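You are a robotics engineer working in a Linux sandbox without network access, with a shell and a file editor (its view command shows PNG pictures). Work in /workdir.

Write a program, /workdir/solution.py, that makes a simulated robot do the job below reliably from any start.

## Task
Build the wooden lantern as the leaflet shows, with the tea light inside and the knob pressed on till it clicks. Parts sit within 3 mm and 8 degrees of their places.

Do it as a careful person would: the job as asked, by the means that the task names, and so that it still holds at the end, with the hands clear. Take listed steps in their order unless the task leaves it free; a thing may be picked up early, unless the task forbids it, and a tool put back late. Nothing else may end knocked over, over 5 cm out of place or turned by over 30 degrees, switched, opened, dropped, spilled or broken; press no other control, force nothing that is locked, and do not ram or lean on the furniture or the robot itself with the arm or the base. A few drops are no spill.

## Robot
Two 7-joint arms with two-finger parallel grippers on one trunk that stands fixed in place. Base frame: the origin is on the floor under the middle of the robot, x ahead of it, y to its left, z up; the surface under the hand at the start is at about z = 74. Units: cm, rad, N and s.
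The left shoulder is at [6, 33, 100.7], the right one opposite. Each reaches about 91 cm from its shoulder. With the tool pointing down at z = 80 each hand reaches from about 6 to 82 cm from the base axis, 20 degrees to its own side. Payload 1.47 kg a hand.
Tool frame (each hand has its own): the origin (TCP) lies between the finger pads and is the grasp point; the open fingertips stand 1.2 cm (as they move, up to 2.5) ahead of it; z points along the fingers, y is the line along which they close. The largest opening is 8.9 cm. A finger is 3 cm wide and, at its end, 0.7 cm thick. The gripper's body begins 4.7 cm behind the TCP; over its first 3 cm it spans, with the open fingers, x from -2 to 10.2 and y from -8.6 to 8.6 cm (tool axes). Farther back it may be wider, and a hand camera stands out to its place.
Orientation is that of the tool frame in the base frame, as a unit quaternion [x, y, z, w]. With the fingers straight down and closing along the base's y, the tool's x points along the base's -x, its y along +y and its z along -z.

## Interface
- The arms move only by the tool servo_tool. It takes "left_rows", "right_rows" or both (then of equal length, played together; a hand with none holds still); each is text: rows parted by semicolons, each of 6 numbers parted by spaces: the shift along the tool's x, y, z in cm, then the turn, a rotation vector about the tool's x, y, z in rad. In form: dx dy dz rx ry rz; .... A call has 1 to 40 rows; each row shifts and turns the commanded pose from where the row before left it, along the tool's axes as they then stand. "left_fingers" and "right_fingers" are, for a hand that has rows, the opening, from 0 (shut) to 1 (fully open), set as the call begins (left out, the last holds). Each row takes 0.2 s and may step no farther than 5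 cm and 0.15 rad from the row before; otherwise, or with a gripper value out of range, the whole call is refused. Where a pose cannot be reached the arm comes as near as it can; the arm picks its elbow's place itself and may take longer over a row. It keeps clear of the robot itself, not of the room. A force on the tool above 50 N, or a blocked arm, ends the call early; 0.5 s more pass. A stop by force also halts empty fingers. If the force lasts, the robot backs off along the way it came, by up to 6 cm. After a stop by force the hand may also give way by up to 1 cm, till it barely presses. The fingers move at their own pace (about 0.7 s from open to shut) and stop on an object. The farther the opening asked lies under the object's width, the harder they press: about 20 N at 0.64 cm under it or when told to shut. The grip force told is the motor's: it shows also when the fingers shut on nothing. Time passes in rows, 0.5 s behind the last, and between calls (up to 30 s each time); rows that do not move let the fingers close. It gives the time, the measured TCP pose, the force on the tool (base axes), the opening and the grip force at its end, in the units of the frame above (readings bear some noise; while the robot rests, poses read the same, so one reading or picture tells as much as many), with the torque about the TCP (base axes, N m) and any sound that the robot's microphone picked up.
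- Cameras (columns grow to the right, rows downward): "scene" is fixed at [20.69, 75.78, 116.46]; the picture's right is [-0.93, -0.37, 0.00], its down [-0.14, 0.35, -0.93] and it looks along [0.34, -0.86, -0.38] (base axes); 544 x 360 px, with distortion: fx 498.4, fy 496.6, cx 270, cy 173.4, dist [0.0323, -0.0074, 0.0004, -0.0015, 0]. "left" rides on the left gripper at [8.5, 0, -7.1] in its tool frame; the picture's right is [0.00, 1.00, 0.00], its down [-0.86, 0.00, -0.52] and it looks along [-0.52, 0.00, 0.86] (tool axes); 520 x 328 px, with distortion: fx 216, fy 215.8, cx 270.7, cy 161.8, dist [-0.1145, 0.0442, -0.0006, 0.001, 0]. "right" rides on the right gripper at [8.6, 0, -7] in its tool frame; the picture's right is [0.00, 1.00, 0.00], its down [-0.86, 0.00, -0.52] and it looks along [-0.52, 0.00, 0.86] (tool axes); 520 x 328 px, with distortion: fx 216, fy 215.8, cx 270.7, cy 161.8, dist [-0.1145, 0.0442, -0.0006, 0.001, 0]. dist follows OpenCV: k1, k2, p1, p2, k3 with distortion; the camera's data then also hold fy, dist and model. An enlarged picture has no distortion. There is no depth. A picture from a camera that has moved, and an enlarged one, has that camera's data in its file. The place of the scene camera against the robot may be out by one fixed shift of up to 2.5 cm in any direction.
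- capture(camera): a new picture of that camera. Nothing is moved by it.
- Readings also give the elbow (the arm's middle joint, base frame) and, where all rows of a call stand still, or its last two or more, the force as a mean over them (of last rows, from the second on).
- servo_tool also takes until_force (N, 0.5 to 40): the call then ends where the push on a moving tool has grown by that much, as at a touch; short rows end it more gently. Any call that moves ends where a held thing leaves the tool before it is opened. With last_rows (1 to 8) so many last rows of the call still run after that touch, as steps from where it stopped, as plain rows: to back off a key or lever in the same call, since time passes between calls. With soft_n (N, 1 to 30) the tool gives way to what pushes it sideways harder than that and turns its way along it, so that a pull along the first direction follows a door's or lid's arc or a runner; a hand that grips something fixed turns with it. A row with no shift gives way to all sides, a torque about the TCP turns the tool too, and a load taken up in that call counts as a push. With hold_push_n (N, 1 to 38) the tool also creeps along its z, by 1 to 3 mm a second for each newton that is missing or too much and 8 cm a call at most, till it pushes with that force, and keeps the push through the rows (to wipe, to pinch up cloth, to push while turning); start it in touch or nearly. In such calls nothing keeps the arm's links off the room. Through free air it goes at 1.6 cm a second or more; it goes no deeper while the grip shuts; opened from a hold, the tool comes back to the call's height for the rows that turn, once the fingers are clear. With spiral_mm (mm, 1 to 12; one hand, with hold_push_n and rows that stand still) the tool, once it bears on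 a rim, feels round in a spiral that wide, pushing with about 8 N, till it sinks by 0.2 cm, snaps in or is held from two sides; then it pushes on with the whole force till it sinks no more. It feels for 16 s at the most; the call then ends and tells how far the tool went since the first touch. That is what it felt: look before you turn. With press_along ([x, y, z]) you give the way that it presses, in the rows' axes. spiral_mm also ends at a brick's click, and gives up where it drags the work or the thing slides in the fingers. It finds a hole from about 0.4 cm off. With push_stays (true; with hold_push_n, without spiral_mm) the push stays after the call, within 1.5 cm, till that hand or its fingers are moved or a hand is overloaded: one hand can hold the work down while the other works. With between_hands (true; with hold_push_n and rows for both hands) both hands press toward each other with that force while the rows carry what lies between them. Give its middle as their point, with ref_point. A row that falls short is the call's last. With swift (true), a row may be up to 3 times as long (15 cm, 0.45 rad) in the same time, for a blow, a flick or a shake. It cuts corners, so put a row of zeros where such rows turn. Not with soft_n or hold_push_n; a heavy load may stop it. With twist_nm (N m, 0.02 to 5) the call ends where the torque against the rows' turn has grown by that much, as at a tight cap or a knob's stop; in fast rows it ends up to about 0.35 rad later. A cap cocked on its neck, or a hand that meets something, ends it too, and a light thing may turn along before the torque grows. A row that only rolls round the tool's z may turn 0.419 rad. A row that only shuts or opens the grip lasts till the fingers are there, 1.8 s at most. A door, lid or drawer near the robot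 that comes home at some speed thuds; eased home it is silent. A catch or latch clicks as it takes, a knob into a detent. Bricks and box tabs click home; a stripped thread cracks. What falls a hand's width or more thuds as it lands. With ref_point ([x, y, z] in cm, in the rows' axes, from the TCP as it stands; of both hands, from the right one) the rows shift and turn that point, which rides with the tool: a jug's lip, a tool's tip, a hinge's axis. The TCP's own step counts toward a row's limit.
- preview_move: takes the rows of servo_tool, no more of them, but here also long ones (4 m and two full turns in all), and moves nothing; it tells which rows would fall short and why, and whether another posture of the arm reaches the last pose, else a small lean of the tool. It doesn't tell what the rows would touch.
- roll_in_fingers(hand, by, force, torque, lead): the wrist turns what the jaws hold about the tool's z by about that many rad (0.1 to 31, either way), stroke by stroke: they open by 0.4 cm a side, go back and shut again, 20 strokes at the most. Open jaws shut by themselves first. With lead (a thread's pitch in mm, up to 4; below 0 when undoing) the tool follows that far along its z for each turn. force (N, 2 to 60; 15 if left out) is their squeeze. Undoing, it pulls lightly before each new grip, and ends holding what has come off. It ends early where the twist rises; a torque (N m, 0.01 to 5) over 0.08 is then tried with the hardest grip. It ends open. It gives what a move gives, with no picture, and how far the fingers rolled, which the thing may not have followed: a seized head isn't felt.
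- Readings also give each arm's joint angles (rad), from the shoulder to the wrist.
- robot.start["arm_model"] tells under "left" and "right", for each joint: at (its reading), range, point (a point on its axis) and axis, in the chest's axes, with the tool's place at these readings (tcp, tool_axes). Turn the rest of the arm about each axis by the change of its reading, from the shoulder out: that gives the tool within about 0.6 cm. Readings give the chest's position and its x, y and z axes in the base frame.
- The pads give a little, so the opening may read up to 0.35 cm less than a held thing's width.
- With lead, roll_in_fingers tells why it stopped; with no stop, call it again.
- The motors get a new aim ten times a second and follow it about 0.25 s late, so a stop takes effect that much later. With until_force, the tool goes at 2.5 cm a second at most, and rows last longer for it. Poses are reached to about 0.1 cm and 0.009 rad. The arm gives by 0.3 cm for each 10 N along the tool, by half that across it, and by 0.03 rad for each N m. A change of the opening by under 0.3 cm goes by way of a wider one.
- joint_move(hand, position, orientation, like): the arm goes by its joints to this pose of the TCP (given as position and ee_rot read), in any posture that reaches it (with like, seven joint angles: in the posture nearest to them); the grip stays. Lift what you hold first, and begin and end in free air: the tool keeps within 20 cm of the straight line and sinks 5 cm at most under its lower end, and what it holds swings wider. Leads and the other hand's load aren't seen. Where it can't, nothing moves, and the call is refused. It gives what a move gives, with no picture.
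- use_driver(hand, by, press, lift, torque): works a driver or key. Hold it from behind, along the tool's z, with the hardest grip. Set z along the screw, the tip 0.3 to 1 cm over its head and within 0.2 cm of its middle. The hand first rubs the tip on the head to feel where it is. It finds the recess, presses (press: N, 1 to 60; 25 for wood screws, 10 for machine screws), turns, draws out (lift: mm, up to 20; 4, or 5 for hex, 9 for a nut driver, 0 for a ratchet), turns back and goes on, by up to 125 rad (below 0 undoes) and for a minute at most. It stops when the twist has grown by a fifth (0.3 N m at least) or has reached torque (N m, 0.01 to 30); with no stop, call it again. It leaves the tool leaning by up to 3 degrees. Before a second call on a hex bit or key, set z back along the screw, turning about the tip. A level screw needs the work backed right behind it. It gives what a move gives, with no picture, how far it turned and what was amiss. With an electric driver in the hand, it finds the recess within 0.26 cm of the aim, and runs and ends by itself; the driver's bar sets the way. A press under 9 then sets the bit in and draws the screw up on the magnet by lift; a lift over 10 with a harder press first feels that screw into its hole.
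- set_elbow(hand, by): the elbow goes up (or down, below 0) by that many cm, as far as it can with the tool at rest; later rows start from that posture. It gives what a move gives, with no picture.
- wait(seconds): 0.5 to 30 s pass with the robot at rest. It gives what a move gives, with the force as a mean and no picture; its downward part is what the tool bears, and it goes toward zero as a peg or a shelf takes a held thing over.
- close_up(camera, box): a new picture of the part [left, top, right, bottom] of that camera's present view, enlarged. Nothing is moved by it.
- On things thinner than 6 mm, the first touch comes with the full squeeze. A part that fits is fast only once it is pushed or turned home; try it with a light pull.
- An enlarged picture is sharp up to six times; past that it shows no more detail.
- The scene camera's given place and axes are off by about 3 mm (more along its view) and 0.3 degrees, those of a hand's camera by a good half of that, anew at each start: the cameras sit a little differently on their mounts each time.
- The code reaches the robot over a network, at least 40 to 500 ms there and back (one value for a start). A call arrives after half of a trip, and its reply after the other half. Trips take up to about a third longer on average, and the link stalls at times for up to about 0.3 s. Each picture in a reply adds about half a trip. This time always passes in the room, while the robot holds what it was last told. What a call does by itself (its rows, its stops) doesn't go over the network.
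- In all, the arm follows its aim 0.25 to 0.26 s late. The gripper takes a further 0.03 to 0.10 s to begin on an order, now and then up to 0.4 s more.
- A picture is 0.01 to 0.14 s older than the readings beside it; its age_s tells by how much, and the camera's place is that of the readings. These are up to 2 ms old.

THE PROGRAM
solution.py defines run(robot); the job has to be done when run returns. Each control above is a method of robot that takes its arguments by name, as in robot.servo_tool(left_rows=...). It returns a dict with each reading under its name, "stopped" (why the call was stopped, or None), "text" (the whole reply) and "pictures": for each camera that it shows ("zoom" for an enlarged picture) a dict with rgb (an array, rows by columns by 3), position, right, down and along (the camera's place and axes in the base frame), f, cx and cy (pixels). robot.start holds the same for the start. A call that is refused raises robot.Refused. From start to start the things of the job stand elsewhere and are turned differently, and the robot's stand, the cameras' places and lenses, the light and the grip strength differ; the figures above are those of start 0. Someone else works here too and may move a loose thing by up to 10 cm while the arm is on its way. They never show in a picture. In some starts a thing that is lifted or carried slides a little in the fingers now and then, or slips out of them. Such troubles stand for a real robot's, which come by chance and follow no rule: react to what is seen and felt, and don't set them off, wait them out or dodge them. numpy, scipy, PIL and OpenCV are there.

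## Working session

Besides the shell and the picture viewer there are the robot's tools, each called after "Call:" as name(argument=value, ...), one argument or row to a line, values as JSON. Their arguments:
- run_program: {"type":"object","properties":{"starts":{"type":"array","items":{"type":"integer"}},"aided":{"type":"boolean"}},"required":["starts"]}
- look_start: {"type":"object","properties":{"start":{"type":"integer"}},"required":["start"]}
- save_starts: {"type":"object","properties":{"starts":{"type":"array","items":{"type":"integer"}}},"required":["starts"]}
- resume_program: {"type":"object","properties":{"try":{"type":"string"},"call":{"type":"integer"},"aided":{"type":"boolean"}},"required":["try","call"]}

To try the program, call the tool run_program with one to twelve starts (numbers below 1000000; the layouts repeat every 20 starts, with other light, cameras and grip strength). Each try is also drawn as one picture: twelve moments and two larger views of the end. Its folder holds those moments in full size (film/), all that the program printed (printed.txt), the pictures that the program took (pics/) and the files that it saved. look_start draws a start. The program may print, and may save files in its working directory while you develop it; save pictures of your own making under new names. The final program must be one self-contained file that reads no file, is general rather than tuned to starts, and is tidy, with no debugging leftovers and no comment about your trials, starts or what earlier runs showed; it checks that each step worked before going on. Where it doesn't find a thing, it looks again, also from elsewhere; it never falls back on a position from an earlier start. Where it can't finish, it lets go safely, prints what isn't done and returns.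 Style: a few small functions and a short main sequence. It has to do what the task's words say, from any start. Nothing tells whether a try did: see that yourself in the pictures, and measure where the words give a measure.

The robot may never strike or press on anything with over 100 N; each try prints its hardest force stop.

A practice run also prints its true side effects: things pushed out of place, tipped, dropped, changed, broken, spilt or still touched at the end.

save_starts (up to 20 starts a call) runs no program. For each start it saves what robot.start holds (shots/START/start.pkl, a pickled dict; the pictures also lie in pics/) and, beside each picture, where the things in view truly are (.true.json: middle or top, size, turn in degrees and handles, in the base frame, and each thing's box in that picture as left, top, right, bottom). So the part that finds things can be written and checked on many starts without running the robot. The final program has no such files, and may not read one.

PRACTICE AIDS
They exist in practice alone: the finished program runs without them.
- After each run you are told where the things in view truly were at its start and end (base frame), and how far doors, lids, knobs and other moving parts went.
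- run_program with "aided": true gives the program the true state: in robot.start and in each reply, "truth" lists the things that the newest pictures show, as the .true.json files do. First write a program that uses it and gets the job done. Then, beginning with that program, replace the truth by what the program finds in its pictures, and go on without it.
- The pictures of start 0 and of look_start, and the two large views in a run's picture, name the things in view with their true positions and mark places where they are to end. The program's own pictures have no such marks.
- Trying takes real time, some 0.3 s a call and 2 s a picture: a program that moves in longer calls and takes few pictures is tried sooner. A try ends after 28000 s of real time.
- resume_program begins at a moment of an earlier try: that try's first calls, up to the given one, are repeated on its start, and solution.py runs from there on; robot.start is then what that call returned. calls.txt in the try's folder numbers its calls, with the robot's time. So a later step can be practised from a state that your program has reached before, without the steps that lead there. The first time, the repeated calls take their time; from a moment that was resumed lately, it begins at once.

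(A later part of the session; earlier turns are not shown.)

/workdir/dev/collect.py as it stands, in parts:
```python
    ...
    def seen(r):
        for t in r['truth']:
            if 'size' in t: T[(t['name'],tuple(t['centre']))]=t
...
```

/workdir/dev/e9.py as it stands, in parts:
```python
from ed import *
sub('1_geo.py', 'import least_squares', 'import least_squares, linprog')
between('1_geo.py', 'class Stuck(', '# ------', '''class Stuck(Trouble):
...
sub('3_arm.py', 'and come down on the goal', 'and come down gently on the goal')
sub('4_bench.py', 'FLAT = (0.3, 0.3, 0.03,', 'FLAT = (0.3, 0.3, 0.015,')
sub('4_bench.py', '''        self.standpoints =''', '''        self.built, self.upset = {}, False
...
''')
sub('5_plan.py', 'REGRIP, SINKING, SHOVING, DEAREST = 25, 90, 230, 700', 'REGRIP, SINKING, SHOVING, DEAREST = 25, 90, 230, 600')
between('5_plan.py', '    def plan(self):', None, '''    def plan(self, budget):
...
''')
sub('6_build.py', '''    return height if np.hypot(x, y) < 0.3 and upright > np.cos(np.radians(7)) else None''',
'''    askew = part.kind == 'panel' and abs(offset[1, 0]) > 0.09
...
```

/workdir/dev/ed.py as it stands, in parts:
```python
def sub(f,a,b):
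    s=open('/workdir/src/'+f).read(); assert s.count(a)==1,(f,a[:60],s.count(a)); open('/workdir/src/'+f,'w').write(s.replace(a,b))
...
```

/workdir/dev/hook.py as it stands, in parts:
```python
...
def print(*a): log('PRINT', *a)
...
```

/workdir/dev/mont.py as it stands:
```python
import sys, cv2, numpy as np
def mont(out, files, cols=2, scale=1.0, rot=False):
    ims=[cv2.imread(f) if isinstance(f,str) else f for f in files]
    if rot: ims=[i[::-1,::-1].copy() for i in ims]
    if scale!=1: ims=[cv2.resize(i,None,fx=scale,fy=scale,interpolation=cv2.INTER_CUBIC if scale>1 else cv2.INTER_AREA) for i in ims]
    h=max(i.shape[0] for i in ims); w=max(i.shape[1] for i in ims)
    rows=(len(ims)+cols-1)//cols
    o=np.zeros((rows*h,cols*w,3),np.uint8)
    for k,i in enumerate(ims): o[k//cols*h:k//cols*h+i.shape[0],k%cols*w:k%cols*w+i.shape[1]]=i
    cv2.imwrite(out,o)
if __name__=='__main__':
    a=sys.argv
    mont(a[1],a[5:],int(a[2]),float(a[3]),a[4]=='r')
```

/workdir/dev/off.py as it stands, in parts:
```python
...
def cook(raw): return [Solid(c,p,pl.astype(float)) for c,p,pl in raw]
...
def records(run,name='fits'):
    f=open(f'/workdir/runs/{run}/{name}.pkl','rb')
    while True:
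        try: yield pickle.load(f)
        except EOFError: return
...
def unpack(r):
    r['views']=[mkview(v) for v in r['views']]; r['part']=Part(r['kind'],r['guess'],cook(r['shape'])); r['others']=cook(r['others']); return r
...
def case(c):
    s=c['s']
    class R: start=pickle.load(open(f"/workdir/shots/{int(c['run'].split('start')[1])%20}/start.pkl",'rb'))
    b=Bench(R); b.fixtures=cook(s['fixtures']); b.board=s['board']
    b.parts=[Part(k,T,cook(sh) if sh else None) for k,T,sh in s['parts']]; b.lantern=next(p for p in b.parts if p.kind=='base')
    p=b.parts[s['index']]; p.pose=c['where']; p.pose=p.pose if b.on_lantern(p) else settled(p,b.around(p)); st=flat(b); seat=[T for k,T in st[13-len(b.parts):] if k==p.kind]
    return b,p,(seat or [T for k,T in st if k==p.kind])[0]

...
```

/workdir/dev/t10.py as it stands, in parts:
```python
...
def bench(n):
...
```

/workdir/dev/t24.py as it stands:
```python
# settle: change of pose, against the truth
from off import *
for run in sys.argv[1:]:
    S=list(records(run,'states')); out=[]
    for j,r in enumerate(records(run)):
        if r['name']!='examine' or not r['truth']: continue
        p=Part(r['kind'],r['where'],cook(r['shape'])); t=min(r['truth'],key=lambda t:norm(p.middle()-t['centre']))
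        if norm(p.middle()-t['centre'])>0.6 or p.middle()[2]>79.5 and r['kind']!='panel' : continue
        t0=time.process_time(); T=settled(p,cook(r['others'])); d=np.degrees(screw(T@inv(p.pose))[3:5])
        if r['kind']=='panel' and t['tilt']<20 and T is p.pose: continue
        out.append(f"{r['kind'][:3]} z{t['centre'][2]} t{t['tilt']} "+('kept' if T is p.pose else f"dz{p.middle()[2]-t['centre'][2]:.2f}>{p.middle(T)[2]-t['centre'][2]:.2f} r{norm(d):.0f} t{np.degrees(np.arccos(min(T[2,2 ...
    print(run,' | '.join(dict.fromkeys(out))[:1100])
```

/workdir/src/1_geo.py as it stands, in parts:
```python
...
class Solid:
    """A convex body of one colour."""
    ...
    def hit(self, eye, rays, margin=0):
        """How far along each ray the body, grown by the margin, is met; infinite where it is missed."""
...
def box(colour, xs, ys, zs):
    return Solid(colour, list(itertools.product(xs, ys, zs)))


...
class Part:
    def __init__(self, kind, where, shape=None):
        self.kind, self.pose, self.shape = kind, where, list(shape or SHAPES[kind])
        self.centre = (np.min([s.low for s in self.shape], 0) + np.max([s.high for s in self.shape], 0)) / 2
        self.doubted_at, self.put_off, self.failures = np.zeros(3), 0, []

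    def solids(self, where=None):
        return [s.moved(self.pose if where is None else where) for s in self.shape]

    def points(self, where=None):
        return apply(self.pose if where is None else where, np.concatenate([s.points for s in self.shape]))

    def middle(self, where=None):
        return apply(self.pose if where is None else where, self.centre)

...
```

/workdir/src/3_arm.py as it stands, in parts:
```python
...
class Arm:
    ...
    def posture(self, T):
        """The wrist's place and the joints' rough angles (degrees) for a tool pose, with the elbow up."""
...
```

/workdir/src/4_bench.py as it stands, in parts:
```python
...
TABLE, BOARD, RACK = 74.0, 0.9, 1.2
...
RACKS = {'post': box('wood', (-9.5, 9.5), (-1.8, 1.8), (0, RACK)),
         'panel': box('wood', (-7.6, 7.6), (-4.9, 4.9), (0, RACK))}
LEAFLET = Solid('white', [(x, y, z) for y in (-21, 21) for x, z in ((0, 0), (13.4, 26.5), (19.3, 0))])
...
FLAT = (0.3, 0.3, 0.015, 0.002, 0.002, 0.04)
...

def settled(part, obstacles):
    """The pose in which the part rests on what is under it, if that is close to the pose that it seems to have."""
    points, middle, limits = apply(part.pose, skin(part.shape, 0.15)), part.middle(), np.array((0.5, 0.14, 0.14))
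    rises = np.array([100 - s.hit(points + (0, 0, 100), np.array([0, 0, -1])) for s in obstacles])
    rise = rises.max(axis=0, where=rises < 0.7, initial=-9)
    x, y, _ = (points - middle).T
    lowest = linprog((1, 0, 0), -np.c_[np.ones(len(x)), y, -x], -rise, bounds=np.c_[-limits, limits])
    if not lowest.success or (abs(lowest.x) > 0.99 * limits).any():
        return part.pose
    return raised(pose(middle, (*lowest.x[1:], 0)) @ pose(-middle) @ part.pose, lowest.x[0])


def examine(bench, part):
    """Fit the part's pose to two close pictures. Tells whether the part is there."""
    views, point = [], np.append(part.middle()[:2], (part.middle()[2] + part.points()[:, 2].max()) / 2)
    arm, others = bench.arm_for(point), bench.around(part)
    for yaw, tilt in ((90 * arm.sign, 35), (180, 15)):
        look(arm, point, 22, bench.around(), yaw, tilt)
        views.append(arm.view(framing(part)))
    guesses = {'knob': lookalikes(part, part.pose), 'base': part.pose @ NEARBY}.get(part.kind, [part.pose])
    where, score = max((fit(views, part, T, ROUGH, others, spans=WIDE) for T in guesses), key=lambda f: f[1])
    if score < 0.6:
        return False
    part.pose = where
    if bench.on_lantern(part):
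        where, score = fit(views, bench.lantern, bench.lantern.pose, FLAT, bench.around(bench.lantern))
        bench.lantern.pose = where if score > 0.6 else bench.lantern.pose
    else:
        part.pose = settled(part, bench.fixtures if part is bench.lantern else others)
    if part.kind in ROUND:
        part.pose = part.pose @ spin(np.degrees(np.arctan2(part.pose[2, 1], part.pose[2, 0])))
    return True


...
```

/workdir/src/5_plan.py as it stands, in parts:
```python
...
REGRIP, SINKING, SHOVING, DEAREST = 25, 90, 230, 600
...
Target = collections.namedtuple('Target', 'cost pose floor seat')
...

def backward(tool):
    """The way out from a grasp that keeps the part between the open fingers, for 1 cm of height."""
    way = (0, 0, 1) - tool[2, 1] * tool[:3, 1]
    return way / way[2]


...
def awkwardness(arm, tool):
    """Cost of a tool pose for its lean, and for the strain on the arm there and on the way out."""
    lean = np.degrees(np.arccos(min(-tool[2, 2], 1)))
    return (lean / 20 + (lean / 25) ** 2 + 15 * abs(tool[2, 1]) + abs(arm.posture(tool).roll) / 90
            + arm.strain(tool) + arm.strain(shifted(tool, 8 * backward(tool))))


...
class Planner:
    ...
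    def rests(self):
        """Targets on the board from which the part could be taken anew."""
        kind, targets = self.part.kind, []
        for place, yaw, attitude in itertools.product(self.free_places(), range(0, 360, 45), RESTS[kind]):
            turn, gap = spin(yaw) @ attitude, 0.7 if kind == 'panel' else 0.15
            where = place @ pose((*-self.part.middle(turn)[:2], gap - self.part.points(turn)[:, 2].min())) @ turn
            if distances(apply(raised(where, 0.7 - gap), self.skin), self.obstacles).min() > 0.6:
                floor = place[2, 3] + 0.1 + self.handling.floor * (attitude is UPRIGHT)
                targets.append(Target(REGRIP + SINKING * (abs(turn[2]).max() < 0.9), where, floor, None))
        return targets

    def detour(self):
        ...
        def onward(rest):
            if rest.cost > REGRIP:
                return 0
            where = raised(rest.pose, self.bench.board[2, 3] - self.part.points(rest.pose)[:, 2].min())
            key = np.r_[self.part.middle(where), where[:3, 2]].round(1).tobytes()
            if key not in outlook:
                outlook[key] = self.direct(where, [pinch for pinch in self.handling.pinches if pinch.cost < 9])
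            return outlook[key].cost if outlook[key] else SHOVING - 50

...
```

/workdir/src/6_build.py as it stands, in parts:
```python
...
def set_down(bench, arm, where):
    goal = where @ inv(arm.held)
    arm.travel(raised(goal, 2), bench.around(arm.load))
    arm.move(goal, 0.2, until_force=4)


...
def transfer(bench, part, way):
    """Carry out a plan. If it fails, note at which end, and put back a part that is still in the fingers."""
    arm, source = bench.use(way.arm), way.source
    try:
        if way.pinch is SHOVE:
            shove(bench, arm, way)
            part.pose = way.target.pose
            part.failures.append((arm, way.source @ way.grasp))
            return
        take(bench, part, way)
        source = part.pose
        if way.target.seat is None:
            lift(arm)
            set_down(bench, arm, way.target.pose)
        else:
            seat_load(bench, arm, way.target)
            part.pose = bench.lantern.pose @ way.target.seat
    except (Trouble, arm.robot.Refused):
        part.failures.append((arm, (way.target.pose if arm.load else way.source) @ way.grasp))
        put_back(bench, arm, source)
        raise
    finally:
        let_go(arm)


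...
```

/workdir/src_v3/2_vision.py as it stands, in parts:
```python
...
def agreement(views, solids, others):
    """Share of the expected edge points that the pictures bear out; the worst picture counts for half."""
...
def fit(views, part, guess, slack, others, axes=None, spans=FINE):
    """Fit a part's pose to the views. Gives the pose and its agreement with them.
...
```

```bash
cd /workdir/dev && cat ed.py && python3 - <<'E'
from ed import *
sub('4_bench.py',"'panel': box('wood', (-7.6, 7.6), (-4.9, 4.9), (0, RACK))}","'panel': box('wood', (-7.6, 7.6), (-4.9, 4.9), (0, 1.4))}")
sub('4_bench.py',"""    rises = np.array([100 - s.hit(points + (0, 0, 100), np.array([0, 0, -1])) for s in obstacles])
    rise = rises.max(axis=0, where=rises < 0.7, initial=-9)
    x, y, _ = (points - middle).T
""","""    x, y, _ = (points - middle).T
    inset = points - 0.3 * np.c_[x, y, 0 * x] / (np.hypot(x, y)[:, None] + 0.01)
    rises = np.array([100 - s.hit(inset + (0, 0, 100), np.array([0, 0, -1])) for s in obstacles])
    rise = rises.max(axis=0, where=rises < 0.7, initial=-9)
""")
E
python3 t24.py 021_start40 021_start44 021_start45 021_start46 | tr '|' '\n' | grep -v 'z75.1 t90 dz.*>-\?0.0[01]' | tr '\n' '|' | cut -c1-2500
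```

```text
def sub(f,a,b):
    s=open('/workdir/src/'+f).read(); assert s.count(a)==1,(f,a[:60],s.count(a)); open('/workdir/src/'+f,'w').write(s.replace(a,b))
def between(f,a,b,new):
    s=open('/workdir/src/'+f).read(); i=s.index(a); j=s.index(b,i+1) if b else len(s); open('/workdir/src/'+f,'w').write(s[:i]+new+s[j:])
021_start40 kno z75.3 t0 dz-0.03>0.00 r1 t0 roll-0 | kno z76.2 t0 dz-0.06>0.02 r3 t0 roll0 | kno z76.2 t0 dz0.04>0.01 r0 t0 roll-0 | tea z76.8 t0 dz0.01>0.06 r1 t0 roll0 | tea z78.0 t0 kept | pan z78.5 t94 kept | pan z78.6 t94 kept | pan z81.9 t0 dz-0.08>-0.10 r0 t0 roll-0 | pan z78.5 t90 dz-0.17>0.06 r0 t90 roll57 | pan z81.9 t0 dz-0.07>-0.05 r0 t0 roll0 | pan z76.5 t90 dz-0.09>-0.19 r2 t90 roll-0 | pan z76.5 t91 kept | pan z81.9 t0 dz-0.05>-0.06 r1 t0 roll0 | fra z75.5 t0 dz0.01>0.02 r0 t0 roll0 | roo z78.0 t0 dz0.09>0.01 r0 t0 roll-0 | kno z76.2 t0 dz-0.02>0.01 r3 t0 roll0|021_start44 kno z76.2 t0 dz0.02>0.01 r0 t0 roll-0 | tea z76.8 t0 dz0.08>0.06 r1 t0 roll-0 | tea z78.0 t0 kept | pan z79.9 t90 dz0.02>-0.16 r0 t90 roll57 | pan z75.1 t90 dz0.11>0.14 r1 t90 roll-2 | pan z75.1 t90 dz0.06>0.15 r1 t90 roll2 | pan z75.1 t90 dz0.14>0.18 r1 t90 roll3 | pan z75.1 t90 dz0.12>0.18 r1 t90 roll3 | pan z75.1 t90 dz0.09>0.19 r2 t91 roll-1 | pan z75.1 t90 dz0.14>0.20 r2 t91 roll-2 | pan z75.1 t90 dz0.15>0.20 r2 t91 roll2 | pan z75.1 t90 dz0.13>0.21 r2 t91 roll-2 | pan z75.1 t90 dz0.11>0.21 r2 t91 roll2 | pan z75.1 t90 dz0.18>0.21 r2 t91 roll-2 | pan z75.1 t90 dz0.18>0.21 r4 t92 roll-0 | pan z75.1 t90 dz0.18>0.21 r5 t92 roll0|021_start45 kno z76.2 t0 dz-0.00>-0.00 r1 t0 roll0 | tea z76.8 t0 dz0.08>0.04 r0 t0 roll0 | tea z78.0 t0 kept | pos z77.7 t82 dz-0.08>-0.15 r1 t81 roll0 | pos z75.8 t90 dz-0.03>-0.00 r5 t90 roll-57 | pos z75.8 t90 dz-0.06>-0.00 r5 t90 roll-57 |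 pos z75.8 t90 dz-0.14>-0.00 r4 t90 roll-57 | pos z75.8 t90 dz-0.04>-0.00 r5 t90 roll-57 | pos z75.8 t90 dz-0.02>-0.00 r5 t90 roll-57 | pos z75.8 t90 dz-0.02>0.00 r5 t90 roll57 | pos z75.8 t90 dz-0.13>-0.00 r4 t90 roll57 | pos z75.8 t90 dz0.02>0.00 r5 t90 roll57 | pan z80.8 t24 kept | pan z82.6 t5 dz-0.01>0.46 r3 t1 roll-1 | pan z81.9 t0 dz-0.06>-0.05 r0 t0 roll0 | pan z78.6 t61 kept | pan z76.8 t88 kept | pan z76.8 t88 dz0.10>-0.33 r8 t81 roll-9 | pan z76.8 t88 dz0.04>-0.13 r6 t83 roll0 | pan z76.8 t88 dz0.12>-0.17 r3 t85 roll-5 | pan z76.3 t81 dz-0.07>0.20 r3 t81 roll-10 | pan z76.3 t84 dz-0.10>0.29 r6 t83 roll-14|021_start46 kno z76.2 t0 dz-0.03>-0.01 r0 t0 roll0 | tea z76.8 t0 dz0.08>0.04 r1 t0 roll0 | tea z78.0 t0 kept | pan z81.5 t0 dz-0.17>-0.23 r0 t0 roll-0 | pan z81.9 t0 dz-0.01>-0.06 r0 t0 roll0 | pan z77.9 t90 kept | pan z76.3 t90 dz0.00>-0.18 r3 t90 roll16 | pan z76.3 t90 dz-0.05>-0.00 r0 t90 roll19 | pan z76.3 t90 dz-0.03>0.06 r1 t90 roll20 | pan z76.3 t90 dz-0.00>0.28 r3 t92 roll21 | pan z81.9
```

```bash
cd /workdir/dev && cat > t25.py <<'E'
# settle on fixtures only, refit, compare scores
from off import *
for run in sys.argv[1:]:
    out=[]; seen={}
    for j,r in enumerate(records(run)):
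        if r['name']!='examine' or not r['truth'] or r['kind']=='base': continue
        p=Part(r['kind'],r['where'],cook(r['shape'])); t=min(r['truth'],key=lambda t:norm(p.middle()-t['centre']))
        key=tuple(np.round(t['centre']))
        seen[key]=seen.get(key,0)+1
        if norm(p.middle()-t['centre'])>0.6 or p.middle()[2]>79.5 or seen[key]>2: continue
        r=unpack(r); fx=r['others'][:5]
        fx[1]=Solid('wood',fx[1].points+np.outer(fx[1].points[:,2]>75.5,(0,0,0.2)))
        T=settled(p,fx)
        if T is p.pose: continue
        s0=agreement(r['views'],p.solids(),r['others']); U,s1=fit(r['views'],p,T,FLAT,r['others'])
        e=lambda T: np.round(p.middle(T)-t['centre'],2)
        out.append(f"{r['kind'][:3]} z{t['centre'][2]} t{t['tilt']} s{s0:.2f}>{s1:.2f} e{norm(e(p.pose)):.2f}>{norm(e(T)):.2f}>{norm(e(U)):.2f}")
    print(run,' | '.join(out))
E
python3 t25.py 021_start40 021_start44 021_start45 021_start46 021_start47
```

```text
021_start40 kno z75.3 t0 s1.00>1.00 e0.06>0.05>0.05 | kno z76.2 t0 s0.99>0.98 e0.13>0.12>0.11 | kno z76.2 t0 s1.00>1.00 e0.10>0.09>0.09 | tea z76.8 t0 s0.75>0.72 e0.09>0.10>0.08 | pan z75.1 t90 s0.91>0.83 e0.15>0.13>0.11 | pan z78.5 t90 s0.96>0.67 e0.21>0.13>0.14 | pan z75.1 t90 s0.93>0.62 e0.13>0.08>0.09 | pan z75.1 t90 s0.80>0.71 e0.14>0.09>0.07 | pan z75.1 t90 s0.84>0.40 e0.18>0.17>0.16 | pan z75.1 t90 s0.86>0.41 e0.11>0.09>0.06 | pan z75.1 t90 s0.84>0.73 e0.10>0.09>0.05 | pan z75.1 t90 s0.96>0.91 e0.20>0.20>0.17 | pan z76.5 t90 s0.97>0.60 e0.13>0.09>0.10 | pan z75.1 t90 s0.80>0.73 e0.13>0.13>0.13 | pan z75.1 t90 s0.60>0.74 e0.14>0.14>0.20 | pan z75.1 t90 s0.62>0.31 e0.08>0.07>0.10 | pan z75.1 t90 s0.68>0.66 e0.09>0.06>0.13 | pan z75.1 t90 s0.90>0.54 e0.18>0.18>0.17 | fra z75.5 t0 s0.80>0.81 e0.15>0.15>0.15 | roo z78.0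 t0 s0.99>0.99 e0.11>0.06>0.09 | kno z76.2 t0 s0.95>1.00 e0.17>0.17>0.16
021_start44 kno z76.2 t0 s1.00>1.00 e0.05>0.04>0.04 | tea z76.8 t0 s0.99>0.99 e0.09>0.07>0.09 | pan z75.1 t90 s0.89>0.73 e0.19>0.08>0.11 | pan z75.1 t90 s0.88>0.74 e0.20>0.10>0.12 | pan z75.1 t90 s0.88>0.78 e0.15>0.06>0.05 | pan z75.1 t90 s0.88>0.75 e0.15>0.10>0.08 | pan z75.1 t90 s0.91>0.80 e0.10>0.08>0.05 | pan z75.1 t90 s0.89>0.80 e0.15>0.05>0.01 | pan z75.1 t90 s0.89>0.78 e0.16>0.11>0.07 | pan z75.1 t90 s0.90>0.77 e0.10>0.04>0.03 | pan z75.1 t90 s0.84>0.75 e0.16>0.08>0.03 | pan z75.1 t90 s0.84>0.74 e0.15>0.02>0.03 | pan z75.1 t90 s0.83>0.74 e0.14>0.05>0.05 | pan z75.1 t90 s0.80>0.76 e0.20>0.09>0.07
021_start45 kno z76.2 t0 s1.00>1.00 e0.08>0.08>0.08 | tea z76.8 t0 s0.94>0.94 e0.13>0.11>0.12 | pos z75.8 t90 s0.92>0.69 e0.09>0.08>0.05 | pos z75.8 t90 s0.94>0.68 e0.13>0.12>0.06 | pos z75.8 t90 s0.93>0.68 e0.10>0.09>0.09 | pos z75.8 t90 s0.95>0.68 e0.02>0.01>0.06 | pos z75.8 t90 s0.92>0.69 e0.17>0.10>0.08 | pan z75.1 t90 s0.92>0.77 e0.13>0.13>0.08
021_start46 kno z76.2 t0 s1.00>1.00 e0.04>0.03>0.05 | tea z76.8 t0 s0.96>0.96 e0.10>0.07>0.08 | pan z75.1 t90 s0.81>0.71 e0.19>0.19>0.18 | pan z75.1 t90 s0.93>0.78 e0.12>0.11>0.14 | pan z75.1 t90 s0.88>0.71 e0.11>0.11>0.14 | pan z75.1 t90 s0.86>0.72 e0.08>0.08>0.12 | pan z75.1 t90 s0.86>0.74 e0.16>0.16>0.19 | pan z76.5 t90 s1.00>1.00 e0.15>0.11>0.14 | fra z75.5 t0 s0.92>0.91 e0.10>0.09>0.08 | roo z78.0 t0 s0.99>0.91 e0.10>0.06>0.07 | roo z78.0 t0 s0.95>0.82 e0.11>0.09>0.09 | kno z76.2 t0 s1.00>1.00 e0.03>0.03>0.03
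021_start47 kno z75.3 t0 s1.00>1.00 e0.07>0.04>0.06 | tea z76.8 t0 s0.67>0.67 e0.08>0.06>0.03 | pan z76.4 t80 s0.99>0.77 e0.19>0.12>0.15 | fra z75.5 t0 s0.86>0.86 e0.04>0.03>0.03 | roo z77.1 t1 s0.99>0.98 e0.14>0.07>0.09 | roo z77.1 t1 s0.99>0.99 e0.10>0.10>0.10 | kno z75.3 t0 s1.00>1.00 e0.08>0.07>0.08
```

```bash
cd /workdir && grep -B3 "does not get" runs/02[01]_start*/log.txt runs/019*/log.txt | grep -E "plan|does not get" | sed 's/ \+/ /g' | cut -c1-220; grep -h " plan " runs/020_start*/log.txt | sed 's/ \+/ /g; s/\[ /[/g' | awk '{print}' | grep -E "\[6[2-9] " | cut -c1-170 | head -20
```

```text
runs/021_start43/log.txt-[1142] plan panel r w7.3 cost 373 rest pick [59 9 78] yaw 246 lean 0 [66 32 14 93 36] put [ 62 -27 77] yaw 135 lean -22 [ 44 10 26 27 -84] call 472
runs/021_start43/log.txt:[1174] PRINT Trying again: the right arm does not get to where it should
runs/021_start43/log.txt-[1339] plan panel r w7.3 cost 289 rest pick [63 4 80] yaw 234 lean 4 [65 27 12 93 27] put [ 59 -16 77] yaw 270 lean -22 [ 47 11 25 39 104] call 537
runs/021_start43/log.txt:[1367] PRINT Trying again: the right arm does not get to where it should
runs/021_start43/log.txt-[1384] plan panel l w7.3 cost 324 rest pick [63 4 79] yaw 235 lean 3 [ 65 -27 0 101 81] put [ 58 -23 77] yaw 135 lean -22 [ 60 -47 1 31 4] call 551
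runs/021_start43/log.txt:[1405] PRINT Trying again: the left arm does not get to where it should
runs/021_start43/log.txt-[1418] plan panel r w7.3 cost 358 rest pick [63 4 79] yaw 235 lean 3 [65 28 12 92 28] put [ 59 -16 77] yaw 270 lean -22 [ 47 11 25 39 104] call 560
runs/021_start43/log.txt:[1445] PRINT Trying again: the right arm does not get to where it should
runs/021_start43/log.txt-[1636] plan panel r w7.3 cost 241 seat pick [60 -1 81] yaw 247 lean 4 [58 30 1 64 37] put [55 -5 91] yaw 95 lean 60 [ 45 11 56 65 -55] call 627
runs/021_start43/log.txt:[1659] PRINT Trying again: the right arm does not get to where it should
[1528] plan knob r w0 cost 255 rest pick [65 -39 78] yaw 60 lean 25 [49 -12 27 40 -81] put [64 -33 78] yaw 60 lean 25 [46 -6 28 35 -85] call 766
[1624] plan knob r w2.48 cost 187 rest pick [63 -33 77] yaw 32 lean 30 [41 -7 46 -18 -146] put [57 -42 78] yaw 270 lean -60 [54 -30 38 85 145] call 794
[105] plan tea light r w3.8 cost 0 seat pick [53 1 78] yaw 223 lean 0 [50 36 0 44 7] put [65 -1 79] yaw 200 lean -0 [59 28 0 59 -8] call 53
[156] plan post l w1.8 cost 5 seat pick [57 28 86] yaw 180 lean -22 [35 -6 4 14 10] put [69 -6 87] yaw 180 lean -23 [59 -35 13 44 45] call 87
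[225] plan post l w1.8 cost 2 seat pick [62 28 86] yaw 180 lean -7 [47 -5 1 42 6] put [69 3 87] yaw 180 lean -7 [60 -27 3 60 28] call 124
[282] plan post l w1.8 cost 1 seat pick [67 28 86] yaw 180 lean -7 [52 -5 1 47 6] put [61 -6 87] yaw 180 lean -7 [58 -36 4 57 39] call 159
[417] plan panel l w7.3 cost 26 seat pick [59 16 84] yaw 180 lean -22 [40 -19 12 18 32] put [69 -1 91] yaw 179 lean -22 [58 -31 11 45 38] call 238
[466] plan panel l w0.4 cost 18 seat pick [63 16 85] yaw 90 lean -15 [52 -12 13 51 -88] put [66 -6 87] yaw 179 lean -15 [59 -35 8 52 39] call 265
[538] plan panel l w0.4 cost 7 seat pick [67 16 85] yaw 90 lean -0 [57 -15 0 60 -75] put [65 3 87] yaw 179 lean 0 [60 -27 0 68 26] call 303
[660] plan frame r w3.0 cost 1 seat pick [69 -22 78] yaw 184 lean 0 [56 10 0 52 -6] put [65 -6 90] yaw 179 lean 0 [59 25 0 69 -25] call 373
[711] plan roof r w3.0 cost 2 seat pick [51 -27 81] yaw 145 lean -7 [36 9 7 30 -51] put [65 -2 94] yaw 179 lean -7 [59 29 3 65 -31] call 401
[855] plan knob r w2.48 cost 2 seat pick [71 -22 78] yaw 182 lean -8 [55 10 1 41 -8] put [65 -2 96] yaw 199 lean -8 [59 28 1 65 -9] call 467
[739] plan knob r w0 cost 255 rest pick [65 -39 78] yaw 60 lean 25 [49 -12 27 40 -82] put [62 -44 78] yaw 60 lean 25 [48 -18 27 42 -76] call 421
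[825] plan knob r w2.48 cost 153 rest pick [63 -47 77] yaw 247 lean -45 [53 -28 41 61 128] put [56 -42 78] yaw 90 lean -45 [45 6 43 57 -136] call 445
[857] plan knob r w2.48 cost 160 rest pick [63 -47 77] yaw 67 lean 30 [52 -23 29 50 -64] put [56 -33 78] yaw 135 lean 30 [53 -8 14 73 -28] call 456
[893] plan knob r w2.48 cost 163 rest pick [64 -46 77] yaw 67 lean -15 [53 -8 13 52 -116] put [55 -32 78] yaw 135 lean -15 [38 3 17 23 -68] call 467
[111] plan tea light r w3.8 cost 0 seat pick [53 0 78] yaw 219 lean 0 [50 36 0 44 3] put [65 -2 79] yaw 200 lean 0 [59 28 0 59 -8] call 53
[162] plan post l w1.8 cost 4 seat pick [57 28 86] yaw 181 lean -22 [35 -6 4 15 11] put [69 -6 87] yaw 180 lean -22 [59 -35 13 44 44] call 81
[236] plan post l w1.8 cost 2 seat pick [62 28 86] yaw 180 lean -7 [47 -5 1 42 6] put [69 3 87] yaw 180 lean -7 [60 -27 3 60 28] call 116
[295] plan post l w1.8 cost 1 seat pick [67 28 86] yaw 180 lean -7 [52 -5 1 46 5] put [61 -6 87] yaw 179 lean -7 [58 -37 4 56 39] call 150
```

```bash
cd /workdir/dev && python3 - <<'E'
from ed import *
sub('4_bench.py','''    x, y, _ = (points - middle).T
    inset = points - 0.3 * np.c_[x, y, 0 * x] / (np.hypot(x, y)[:, None] + 0.01)
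    rises = np.array([100 - s.hit(inset + (0, 0, 100), np.array([0, 0, -1])) for s in obstacles])
    rise = rises.max(axis=0, where=rises < 0.7, initial=-9)
''','''    rises = np.array([100 - s.hit(points + (0, 0, 100), np.array([0, 0, -1])) for s in fixtures])
    rise = rises.max(axis=0, where=rises < 0.7, initial=-9)
    x, y, _ = (points - middle).T
''')
sub('4_bench.py','''def settled(part, obstacles):
    """The pose in which the part rests on what is under it, if that is close to the pose that it seems to have."""''','''def settled(part, fixtures):
    """The pose in which the part rests on the fixtures, if that is close to the pose that it seems to have."""''')
sub('4_bench.py',"settled(part, bench.fixtures if part is bench.lantern else others)","settled(part, bench.fixtures)")
sub('5_plan.py','''    lean = np.degrees(np.arccos(min(-tool[2, 2], 1)))
    return (lean / 20 + (lean / 25) ** 2 + 15 * abs(tool[2, 1]) + abs(arm.posture(tool).roll) / 90
''','''    lean, posture = np.degrees(np.arccos(min(-tool[2, 2], 1))), arm.posture(tool)
    return (lean / 20 + (lean / 25) ** 2 + 15 * abs(tool[2, 1]) + abs(posture.roll) / 90 + 1000 * (posture.length > 64.2)
''')
sub('5_plan.py','''                targets.append(Target(REGRIP + SINKING * (abs(turn[2]).max() < 0.9), where, floor, None))''','''                targets.append(Target(REGRIP * (1 + self.part.moves) + SINKING * slants(turn), where, floor, None))''')
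sub('5_plan.py','''            if rest.cost > REGRIP:
''','''            if slants(rest.pose):
''')
sub('5_plan.py','''def backward(tool):''','''def slants(where):
    return abs(where[2, :3]).max() < 0.9


def backward(tool):''')
sub('1_geo.py',"self.doubted_at, self.put_off, self.failures = np.zeros(3), 0, []","self.doubted_at, self.put_off, self.moves, self.failures = np.zeros(3), 0, 0, []")
sub('6_build.py','''            set_down(bench, arm, way.target.pose)
        else:''','''            set_down(bench, arm, way.target.pose)
            part.moves += 1
        else:''')
E
sed -i 's/settled(p,b.around(p))/settled(p,b.fixtures)/' off.py; cd ..; ./mk.sh dev/hook.py
```

```text
(no output)
```

Call:
run_program(
  starts=[74,75,60,70,77,63],
  aided=true,
)

```text
start 74: the program ran to its end; ended at 1257 s after 616 calls; force stops 0; side effects: none; picture: runs/022_start74/film.png
truly, at the start (base frame, cm): battery tea light middle [32.0, -4.1, 76.8], turned -139.0 degrees; lantern post middle [42.5, 18.0, 81.3], turned -90.0 degrees; lantern post middle [47.5, 18.0, 81.3], turned -90.0 degrees; lantern post middle [52.5, 18.0, 81.3], turned -90.0 degrees; lantern post middle [57.5, 18.0, 81.3], turned -90.0 degrees; lantern panel middle [44.0, 6.0, 80.1], turned -90.0 degrees; lantern panel middle [48.0, 6.0, 80.1], turned -90.0 degrees; lantern panel middle [52.0, 6.0, 80.1], turned -90.0 degrees; lantern panel middle [56.0, 6.0, 80.1], turned -90.0 degrees; lantern frame middle [53.5, -27.5, 75.5], turned -86.0 degrees; lantern roof middle [37.0, -25.3, 78.0], turned 18.0 degrees; lantern knob middle [66.1, -37.6, 75.3], turned 13.0 degrees; lantern base middle [50.0, -11.5, 75.8], turned -90.0 degrees; lantern project board middle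 [46.0, -11.5, 75.1], turned -90.0 degrees; lantern leaflet middle [77.2, -21.6, 87.3], turned -88.0 degrees
truly, at the end (base frame, cm): battery tea light middle [50.0, -11.2, 78.0], turned -165.0 degrees; lantern post middle [54.3, -15.3, 81.9], turned 180.0 degrees; lantern post middle [54.3, -6.9, 81.9], turned -90.0 degrees; lantern post middle [45.9, -15.3, 81.9], turned 180.0 degrees; lantern post middle [45.9, -6.9, 81.9], turned -89.0 degrees; lantern panel middle [54.3, -11.1, 81.9], turned -90.0 degrees; lantern panel middle [50.1, -15.3, 81.9], turned 180.0 degrees; lantern panel middle [50.2, -6.9, 81.9], turned 0.0 degrees; lantern panel middle [45.9, -11.1, 81.9], turned -90.0 degrees; lantern frame middle [50.1, -11.1, 87.8], turned -90.0 degrees; lantern roof middle [50.2, -11.0, 90.7], turned 0.0 degrees; lantern knob middle [50.2, -11.0, 94.1], turned 29.0 degrees

start 75: the program ran to its end; ended at 1047 s after 520 calls; force stops 0; side effects: none; picture: runs/022_start75/film.png
truly, at the start (base frame, cm): battery tea light middle [52.6, 0.5, 76.8], turned -3.0 degrees; lantern post middle [57.5, 28.0, 81.3], turned -90.0 degrees; lantern post middle [62.5, 28.0, 81.3], turned -90.0 degrees; lantern post middle [67.5, 28.0, 81.3], turned -90.0 degrees; lantern post middle [72.5, 28.0, 81.3], turned -90.0 degrees; lantern panel middle [59.0, 16.0, 80.1], turned -90.0 degrees; lantern panel middle [63.0, 16.0, 80.1], turned -90.0 degrees; lantern panel middle [67.0, 16.0, 80.1], turned -90.0 degrees; lantern panel middle [71.0, 16.0, 80.1], turned -90.0 degrees; lantern frame middle [68.5, -17.5, 75.5], turned -86.0 degrees; lantern roof middle [51.0, -27.0, 78.0], turned 55.0 degrees; lantern knob middle [73.9,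 -41.4, 75.3], turned -12.0 degrees; lantern project board middle [61.0, -1.5, 75.1], turned -90.0 degrees; lantern base middle [65.0, -1.5, 75.8], turned -90.0 degrees
truly, at the end (base frame, cm): battery tea light middle [64.9, -1.4, 78.0], turned -15.0 degrees; lantern post middle [69.2, -5.6, 81.9], turned -90.0 degrees; lantern post middle [69.2, 2.8, 81.9], turned -90.0 degrees; lantern post middle [60.8, -5.7, 81.9], turned -89.0 degrees; lantern post middle [60.8, 2.7, 81.9], turned -89.0 degrees; lantern panel middle [69.2, -1.4, 81.9], turned 90.0 degrees; lantern panel middle [65.1, -5.6, 81.9], turned 1.0 degrees; lantern panel middle [65.0, 2.7, 81.9], turned 1.0 degrees; lantern panel middle [60.8, -1.5, 81.9], turned -90.0 degrees; lantern frame middle [65.0, -1.4, 87.8], turned -90.0 degrees; lantern roof middle [65.1, -1.4, 90.7], turned 91.0 degrees; lantern knob middle [65.1, -1.4, 94.1], turned -160.0 degrees

start 60: the program ran to its end; ended at 843 s after 436 calls; force stops 0; side effects: none; picture: runs/022_start60/film.png
truly, at the start (base frame, cm): battery tea light middle [35.0, 17.1, 76.8], turned 10.0 degrees; lantern post middle [42.5, 33.0, 81.3], turned -90.0 degrees; lantern post middle [47.5, 33.0, 81.3], turned -90.0 degrees; lantern post middle [52.5, 33.0, 81.3], turned -90.0 degrees; lantern post middle [57.5, 33.0, 81.3], turned -90.0 degrees; lantern panel middle [44.0, 21.0, 80.1], turned -90.0 degrees; lantern panel middle [48.0, 21.0, 80.1], turned -90.0 degrees; lantern panel middle [52.0, 21.0, 80.1], turned -90.0 degrees; lantern panel middle [56.0, 21.0, 80.1], turned -90.0 degrees; lantern frame middle [53.5, -12.5, 75.5], turned -86.0 degrees; lantern roof middle [35.5, -22.9, 78.0], turned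 57.0 degrees; lantern knob middle [62.7, 1.5, 75.3], turned -126.0 degrees; lantern base middle [50.0, 3.5, 75.8], turned -90.0 degrees; lantern project board middle [46.0, 3.5, 75.1], turned -90.0 degrees; blue sock middle [69.9, 49.5, 74.4], its own corners (two of the hem, then the upper outer ends) [[55.8, 53.2, 74.5], [69.1, 42.9, 74.5], [85.1, 50.2, 74.6], [82.4, 55.2, 74.7]], the middle of its top edge [67.1, 50.0, 74.1], 100% lying open; blue sock middle [69.9, 59.0, 74.4], its own corners (two of the hem, then the upper outer ends) [[55.8, 62.7, 74.5], [69.1, 52.4, 74.5], [85.1, 59.7, 74.6], [82.4, 64.7, 74.7]], the middle of its top edge [67.1, 59.5, 74.1], 100% lying open
truly, at the end (base frame, cm): battery tea light middle [50.2, 3.6, 78.0], turned 18.0 degrees; lantern post middle [54.3, -0.6, 81.9], turned -90.0 degrees; lantern post middle [54.3, 7.8, 81.9], turned -92.0 degrees; lantern post middle [45.9, -0.6, 81.9], turned -90.0 degrees; lantern post middle [45.9, 7.8, 81.9], turned -90.0 degrees; lantern panel middle [54.3, 3.6, 81.9], turned -90.0 degrees; lantern panel middle [50.2, -0.6, 81.9], turned 1.0 degrees; lantern panel middle [50.1, 7.8, 81.9], turned 0.0 degrees; lantern panel middle [45.9, 3.5, 81.9], turned -90.0 degrees; lantern frame middle [50.2, 3.6, 87.8], turned -90.0 degrees; lantern roof middle [50.2, 3.6, 90.7], turned 0.0 degrees; lantern knob middle [50.2, 3.6, 94.1], turned -141.0 degrees

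start 70: the program ran to its end; ended at 1101 s after 547 calls; force stops 0; side effects: none; picture: runs/022_start70/film.png
truly, at the start (base frame, cm): battery tea light middle [49.9, -9.1, 76.8], turned 12.0 degrees; lantern post middle [57.5, 33.0, 81.3], turned -90.0 degrees; lantern post middle [62.5, 33.0, 81.3], turned -90.0 degrees; lantern post middle [67.5, 33.0, 81.3], turned -90.0 degrees; lantern post middle [72.5, 33.0, 81.3], turned -90.0 degrees; lantern panel middle [59.0, 21.0, 80.1], turned -90.0 degrees; lantern panel middle [63.0, 21.0, 80.1], turned -90.0 degrees; lantern panel middle [67.0, 21.0, 80.1], turned -90.0 degrees; lantern panel middle [71.0, 21.0, 80.1], turned -90.0 degrees; lantern frame middle [68.5, -12.5, 75.5], turned -86.0 degrees; lantern roof middle [53.3, -30.2, 78.0], turned -53.0 degrees; lantern knob middle [75.7, 0.5, 76.2], turned -128.0 degrees; lantern base middle [65.0, 3.5, 75.8], turned -90.0 degrees; lantern project board middle [61.0, 3.5, 75.1], turned -90.0 degrees
truly, at the end (base frame, cm): lantern post middle [69.2, -0.8, 81.9], turned -90.0 degrees; lantern post middle [69.2, 7.6, 81.9], turned -90.0 degrees; lantern post middle [60.8, -0.8, 81.9], turned -90.0 degrees; lantern post middle [60.8, 7.6, 81.9], turned -90.0 degrees; lantern panel middle [60.8, 3.4, 81.9], turned 90.0 degrees; lantern panel middle [69.2, 3.5, 81.9], turned 90.0 degrees; lantern panel middle [65.0, -0.8, 81.9], turned -180.0 degrees; lantern panel middle [65.0, 7.6, 81.9], turned 0.0 degrees; lantern frame middle [64.9, 3.4, 87.8], turned -180.0 degrees; lantern roof middle [64.9, 3.4, 90.7], turned -90.0 degrees; lantern knob middle [64.9, 3.4, 94.1], turned -107.0 degrees

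start 77: the program ran to its end; ended at 859 s after 487 calls; force stops 0; side effects: none; picture: runs/022_start77/film.png
truly, at the start (base frame, cm): battery tea light middle [50.3, 10.1, 76.8], turned -6.0 degrees; lantern post middle [57.5, 23.0, 81.3], turned -90.0 degrees; lantern post middle [62.5, 23.0, 81.3], turned -90.0 degrees; lantern post middle [67.5, 23.0, 81.3], turned -90.0 degrees; lantern post middle [72.5, 23.0, 81.3], turned -90.0 degrees; lantern panel middle [59.0, 11.0, 80.1], turned -90.0 degrees; lantern panel middle [63.0, 11.0, 80.1], turned -90.0 degrees; lantern panel middle [67.0, 11.0, 80.1], turned -90.0 degrees; lantern panel middle [71.0, 11.0, 80.1], turned -90.0 degrees; lantern frame middle [68.5, -22.5, 75.5], turned -86.0 degrees; lantern roof middle [57.3, -37.7, 78.0], turned -50.0 degrees; lantern knob middle [74.6, -2.0, 76.2], turned 107.0 degrees; lantern project board middle [61.0, -6.5, 75.1], turned -90.0 degrees; lantern base middle [65.0, -6.5, 75.8], turned -90.0 degrees
truly, at the end (base frame, cm): battery tea light middle [65.3, -6.6, 78.0], turned 5.0 degrees; lantern post middle [69.3, -10.8, 81.9], turned -90.0 degrees; lantern post middle [69.4, -2.4, 81.9], turned -91.0 degrees; lantern post middle [61.0, -10.8, 81.9], turned -90.0 degrees; lantern post middle [61.0, -2.3, 81.9], turned -88.0 degrees; lantern panel middle [69.4, -6.6, 81.9], turned -91.0 degrees; lantern panel middle [65.2, -10.8, 81.9], turned -180.0 degrees; lantern panel middle [65.3, -2.4, 81.9], turned 179.0 degrees; lantern panel middle [61.0, -6.5, 81.9], turned -91.0 degrees; lantern frame middle [65.2, -6.5, 87.8], turned -90.0 degrees; lantern roof middle [65.2, -6.6, 90.7], turned 0.0 degrees; lantern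 knob middle [65.2, -6.6, 94.1], turned 76.0 degrees

start 63: the program ran to its end; ended at 974 s after 502 calls; force stops 0; side effects: none; picture: runs/022_start63/film.png
truly, at the start (base frame, cm): battery tea light middle [43.1, 16.7, 76.8], turned 110.0 degrees; lantern post middle [47.5, 28.0, 81.3], turned -90.0 degrees; lantern post middle [52.5, 28.0, 81.3], turned -90.0 degrees; lantern post middle [57.5, 28.0, 81.3], turned -90.0 degrees; lantern post middle [62.5, 28.0, 81.3], turned -90.0 degrees; lantern panel middle [49.0, 16.0, 80.1], turned -90.0 degrees; lantern panel middle [53.0, 16.0, 80.1], turned -90.0 degrees; lantern panel middle [57.0, 16.0, 80.1], turned -90.0 degrees; lantern panel middle [61.0, 16.0, 80.1], turned -90.0 degrees; lantern frame middle [44.2, -16.9, 75.5], turned 26.0 degrees; lantern roof middle [50.0, -34.8, 78.0], turned -43.0 degrees; lantern knob middle [62.0, -43.8, 75.3], turned 96.0 degrees; lantern base middle [55.0, -1.5, 75.8], turned -90.0 degrees; lantern project board middle [51.0, -1.5, 75.1], turned -90.0 degrees; lantern leaflet middle [78.2, -8.3, 87.3], turned -91.0 degrees
truly, at the end (base frame, cm): battery tea light middle [55.1, -1.3, 78.0], turned -131.0 degrees; lantern post middle [59.3, -5.6, 81.9], turned -89.0 degrees; lantern post middle [59.3, 2.8, 81.9], turned -90.0 degrees; lantern post middle [50.9, -5.6, 81.9], turned -91.0 degrees; lantern post middle [51.0, 2.8, 81.9], turned -90.0 degrees; lantern panel middle [59.3, -1.3, 81.9], turned -90.0 degrees; lantern panel middle [55.1, -5.6, 81.9], turned 0.0 degrees; lantern panel middle [55.2, 2.8, 81.9], turned 0.0 degrees; lantern panel middle [50.9, -1.4, 81.9], turned -90.0 degrees; lantern frame middle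 [55.1, -1.3, 87.8], turned 0.0 degrees; lantern roof middle [55.2, -1.3, 90.7], turned 0.0 degrees; lantern knob middle [55.2, -1.3, 94.1], turned 142.0 degrees
```

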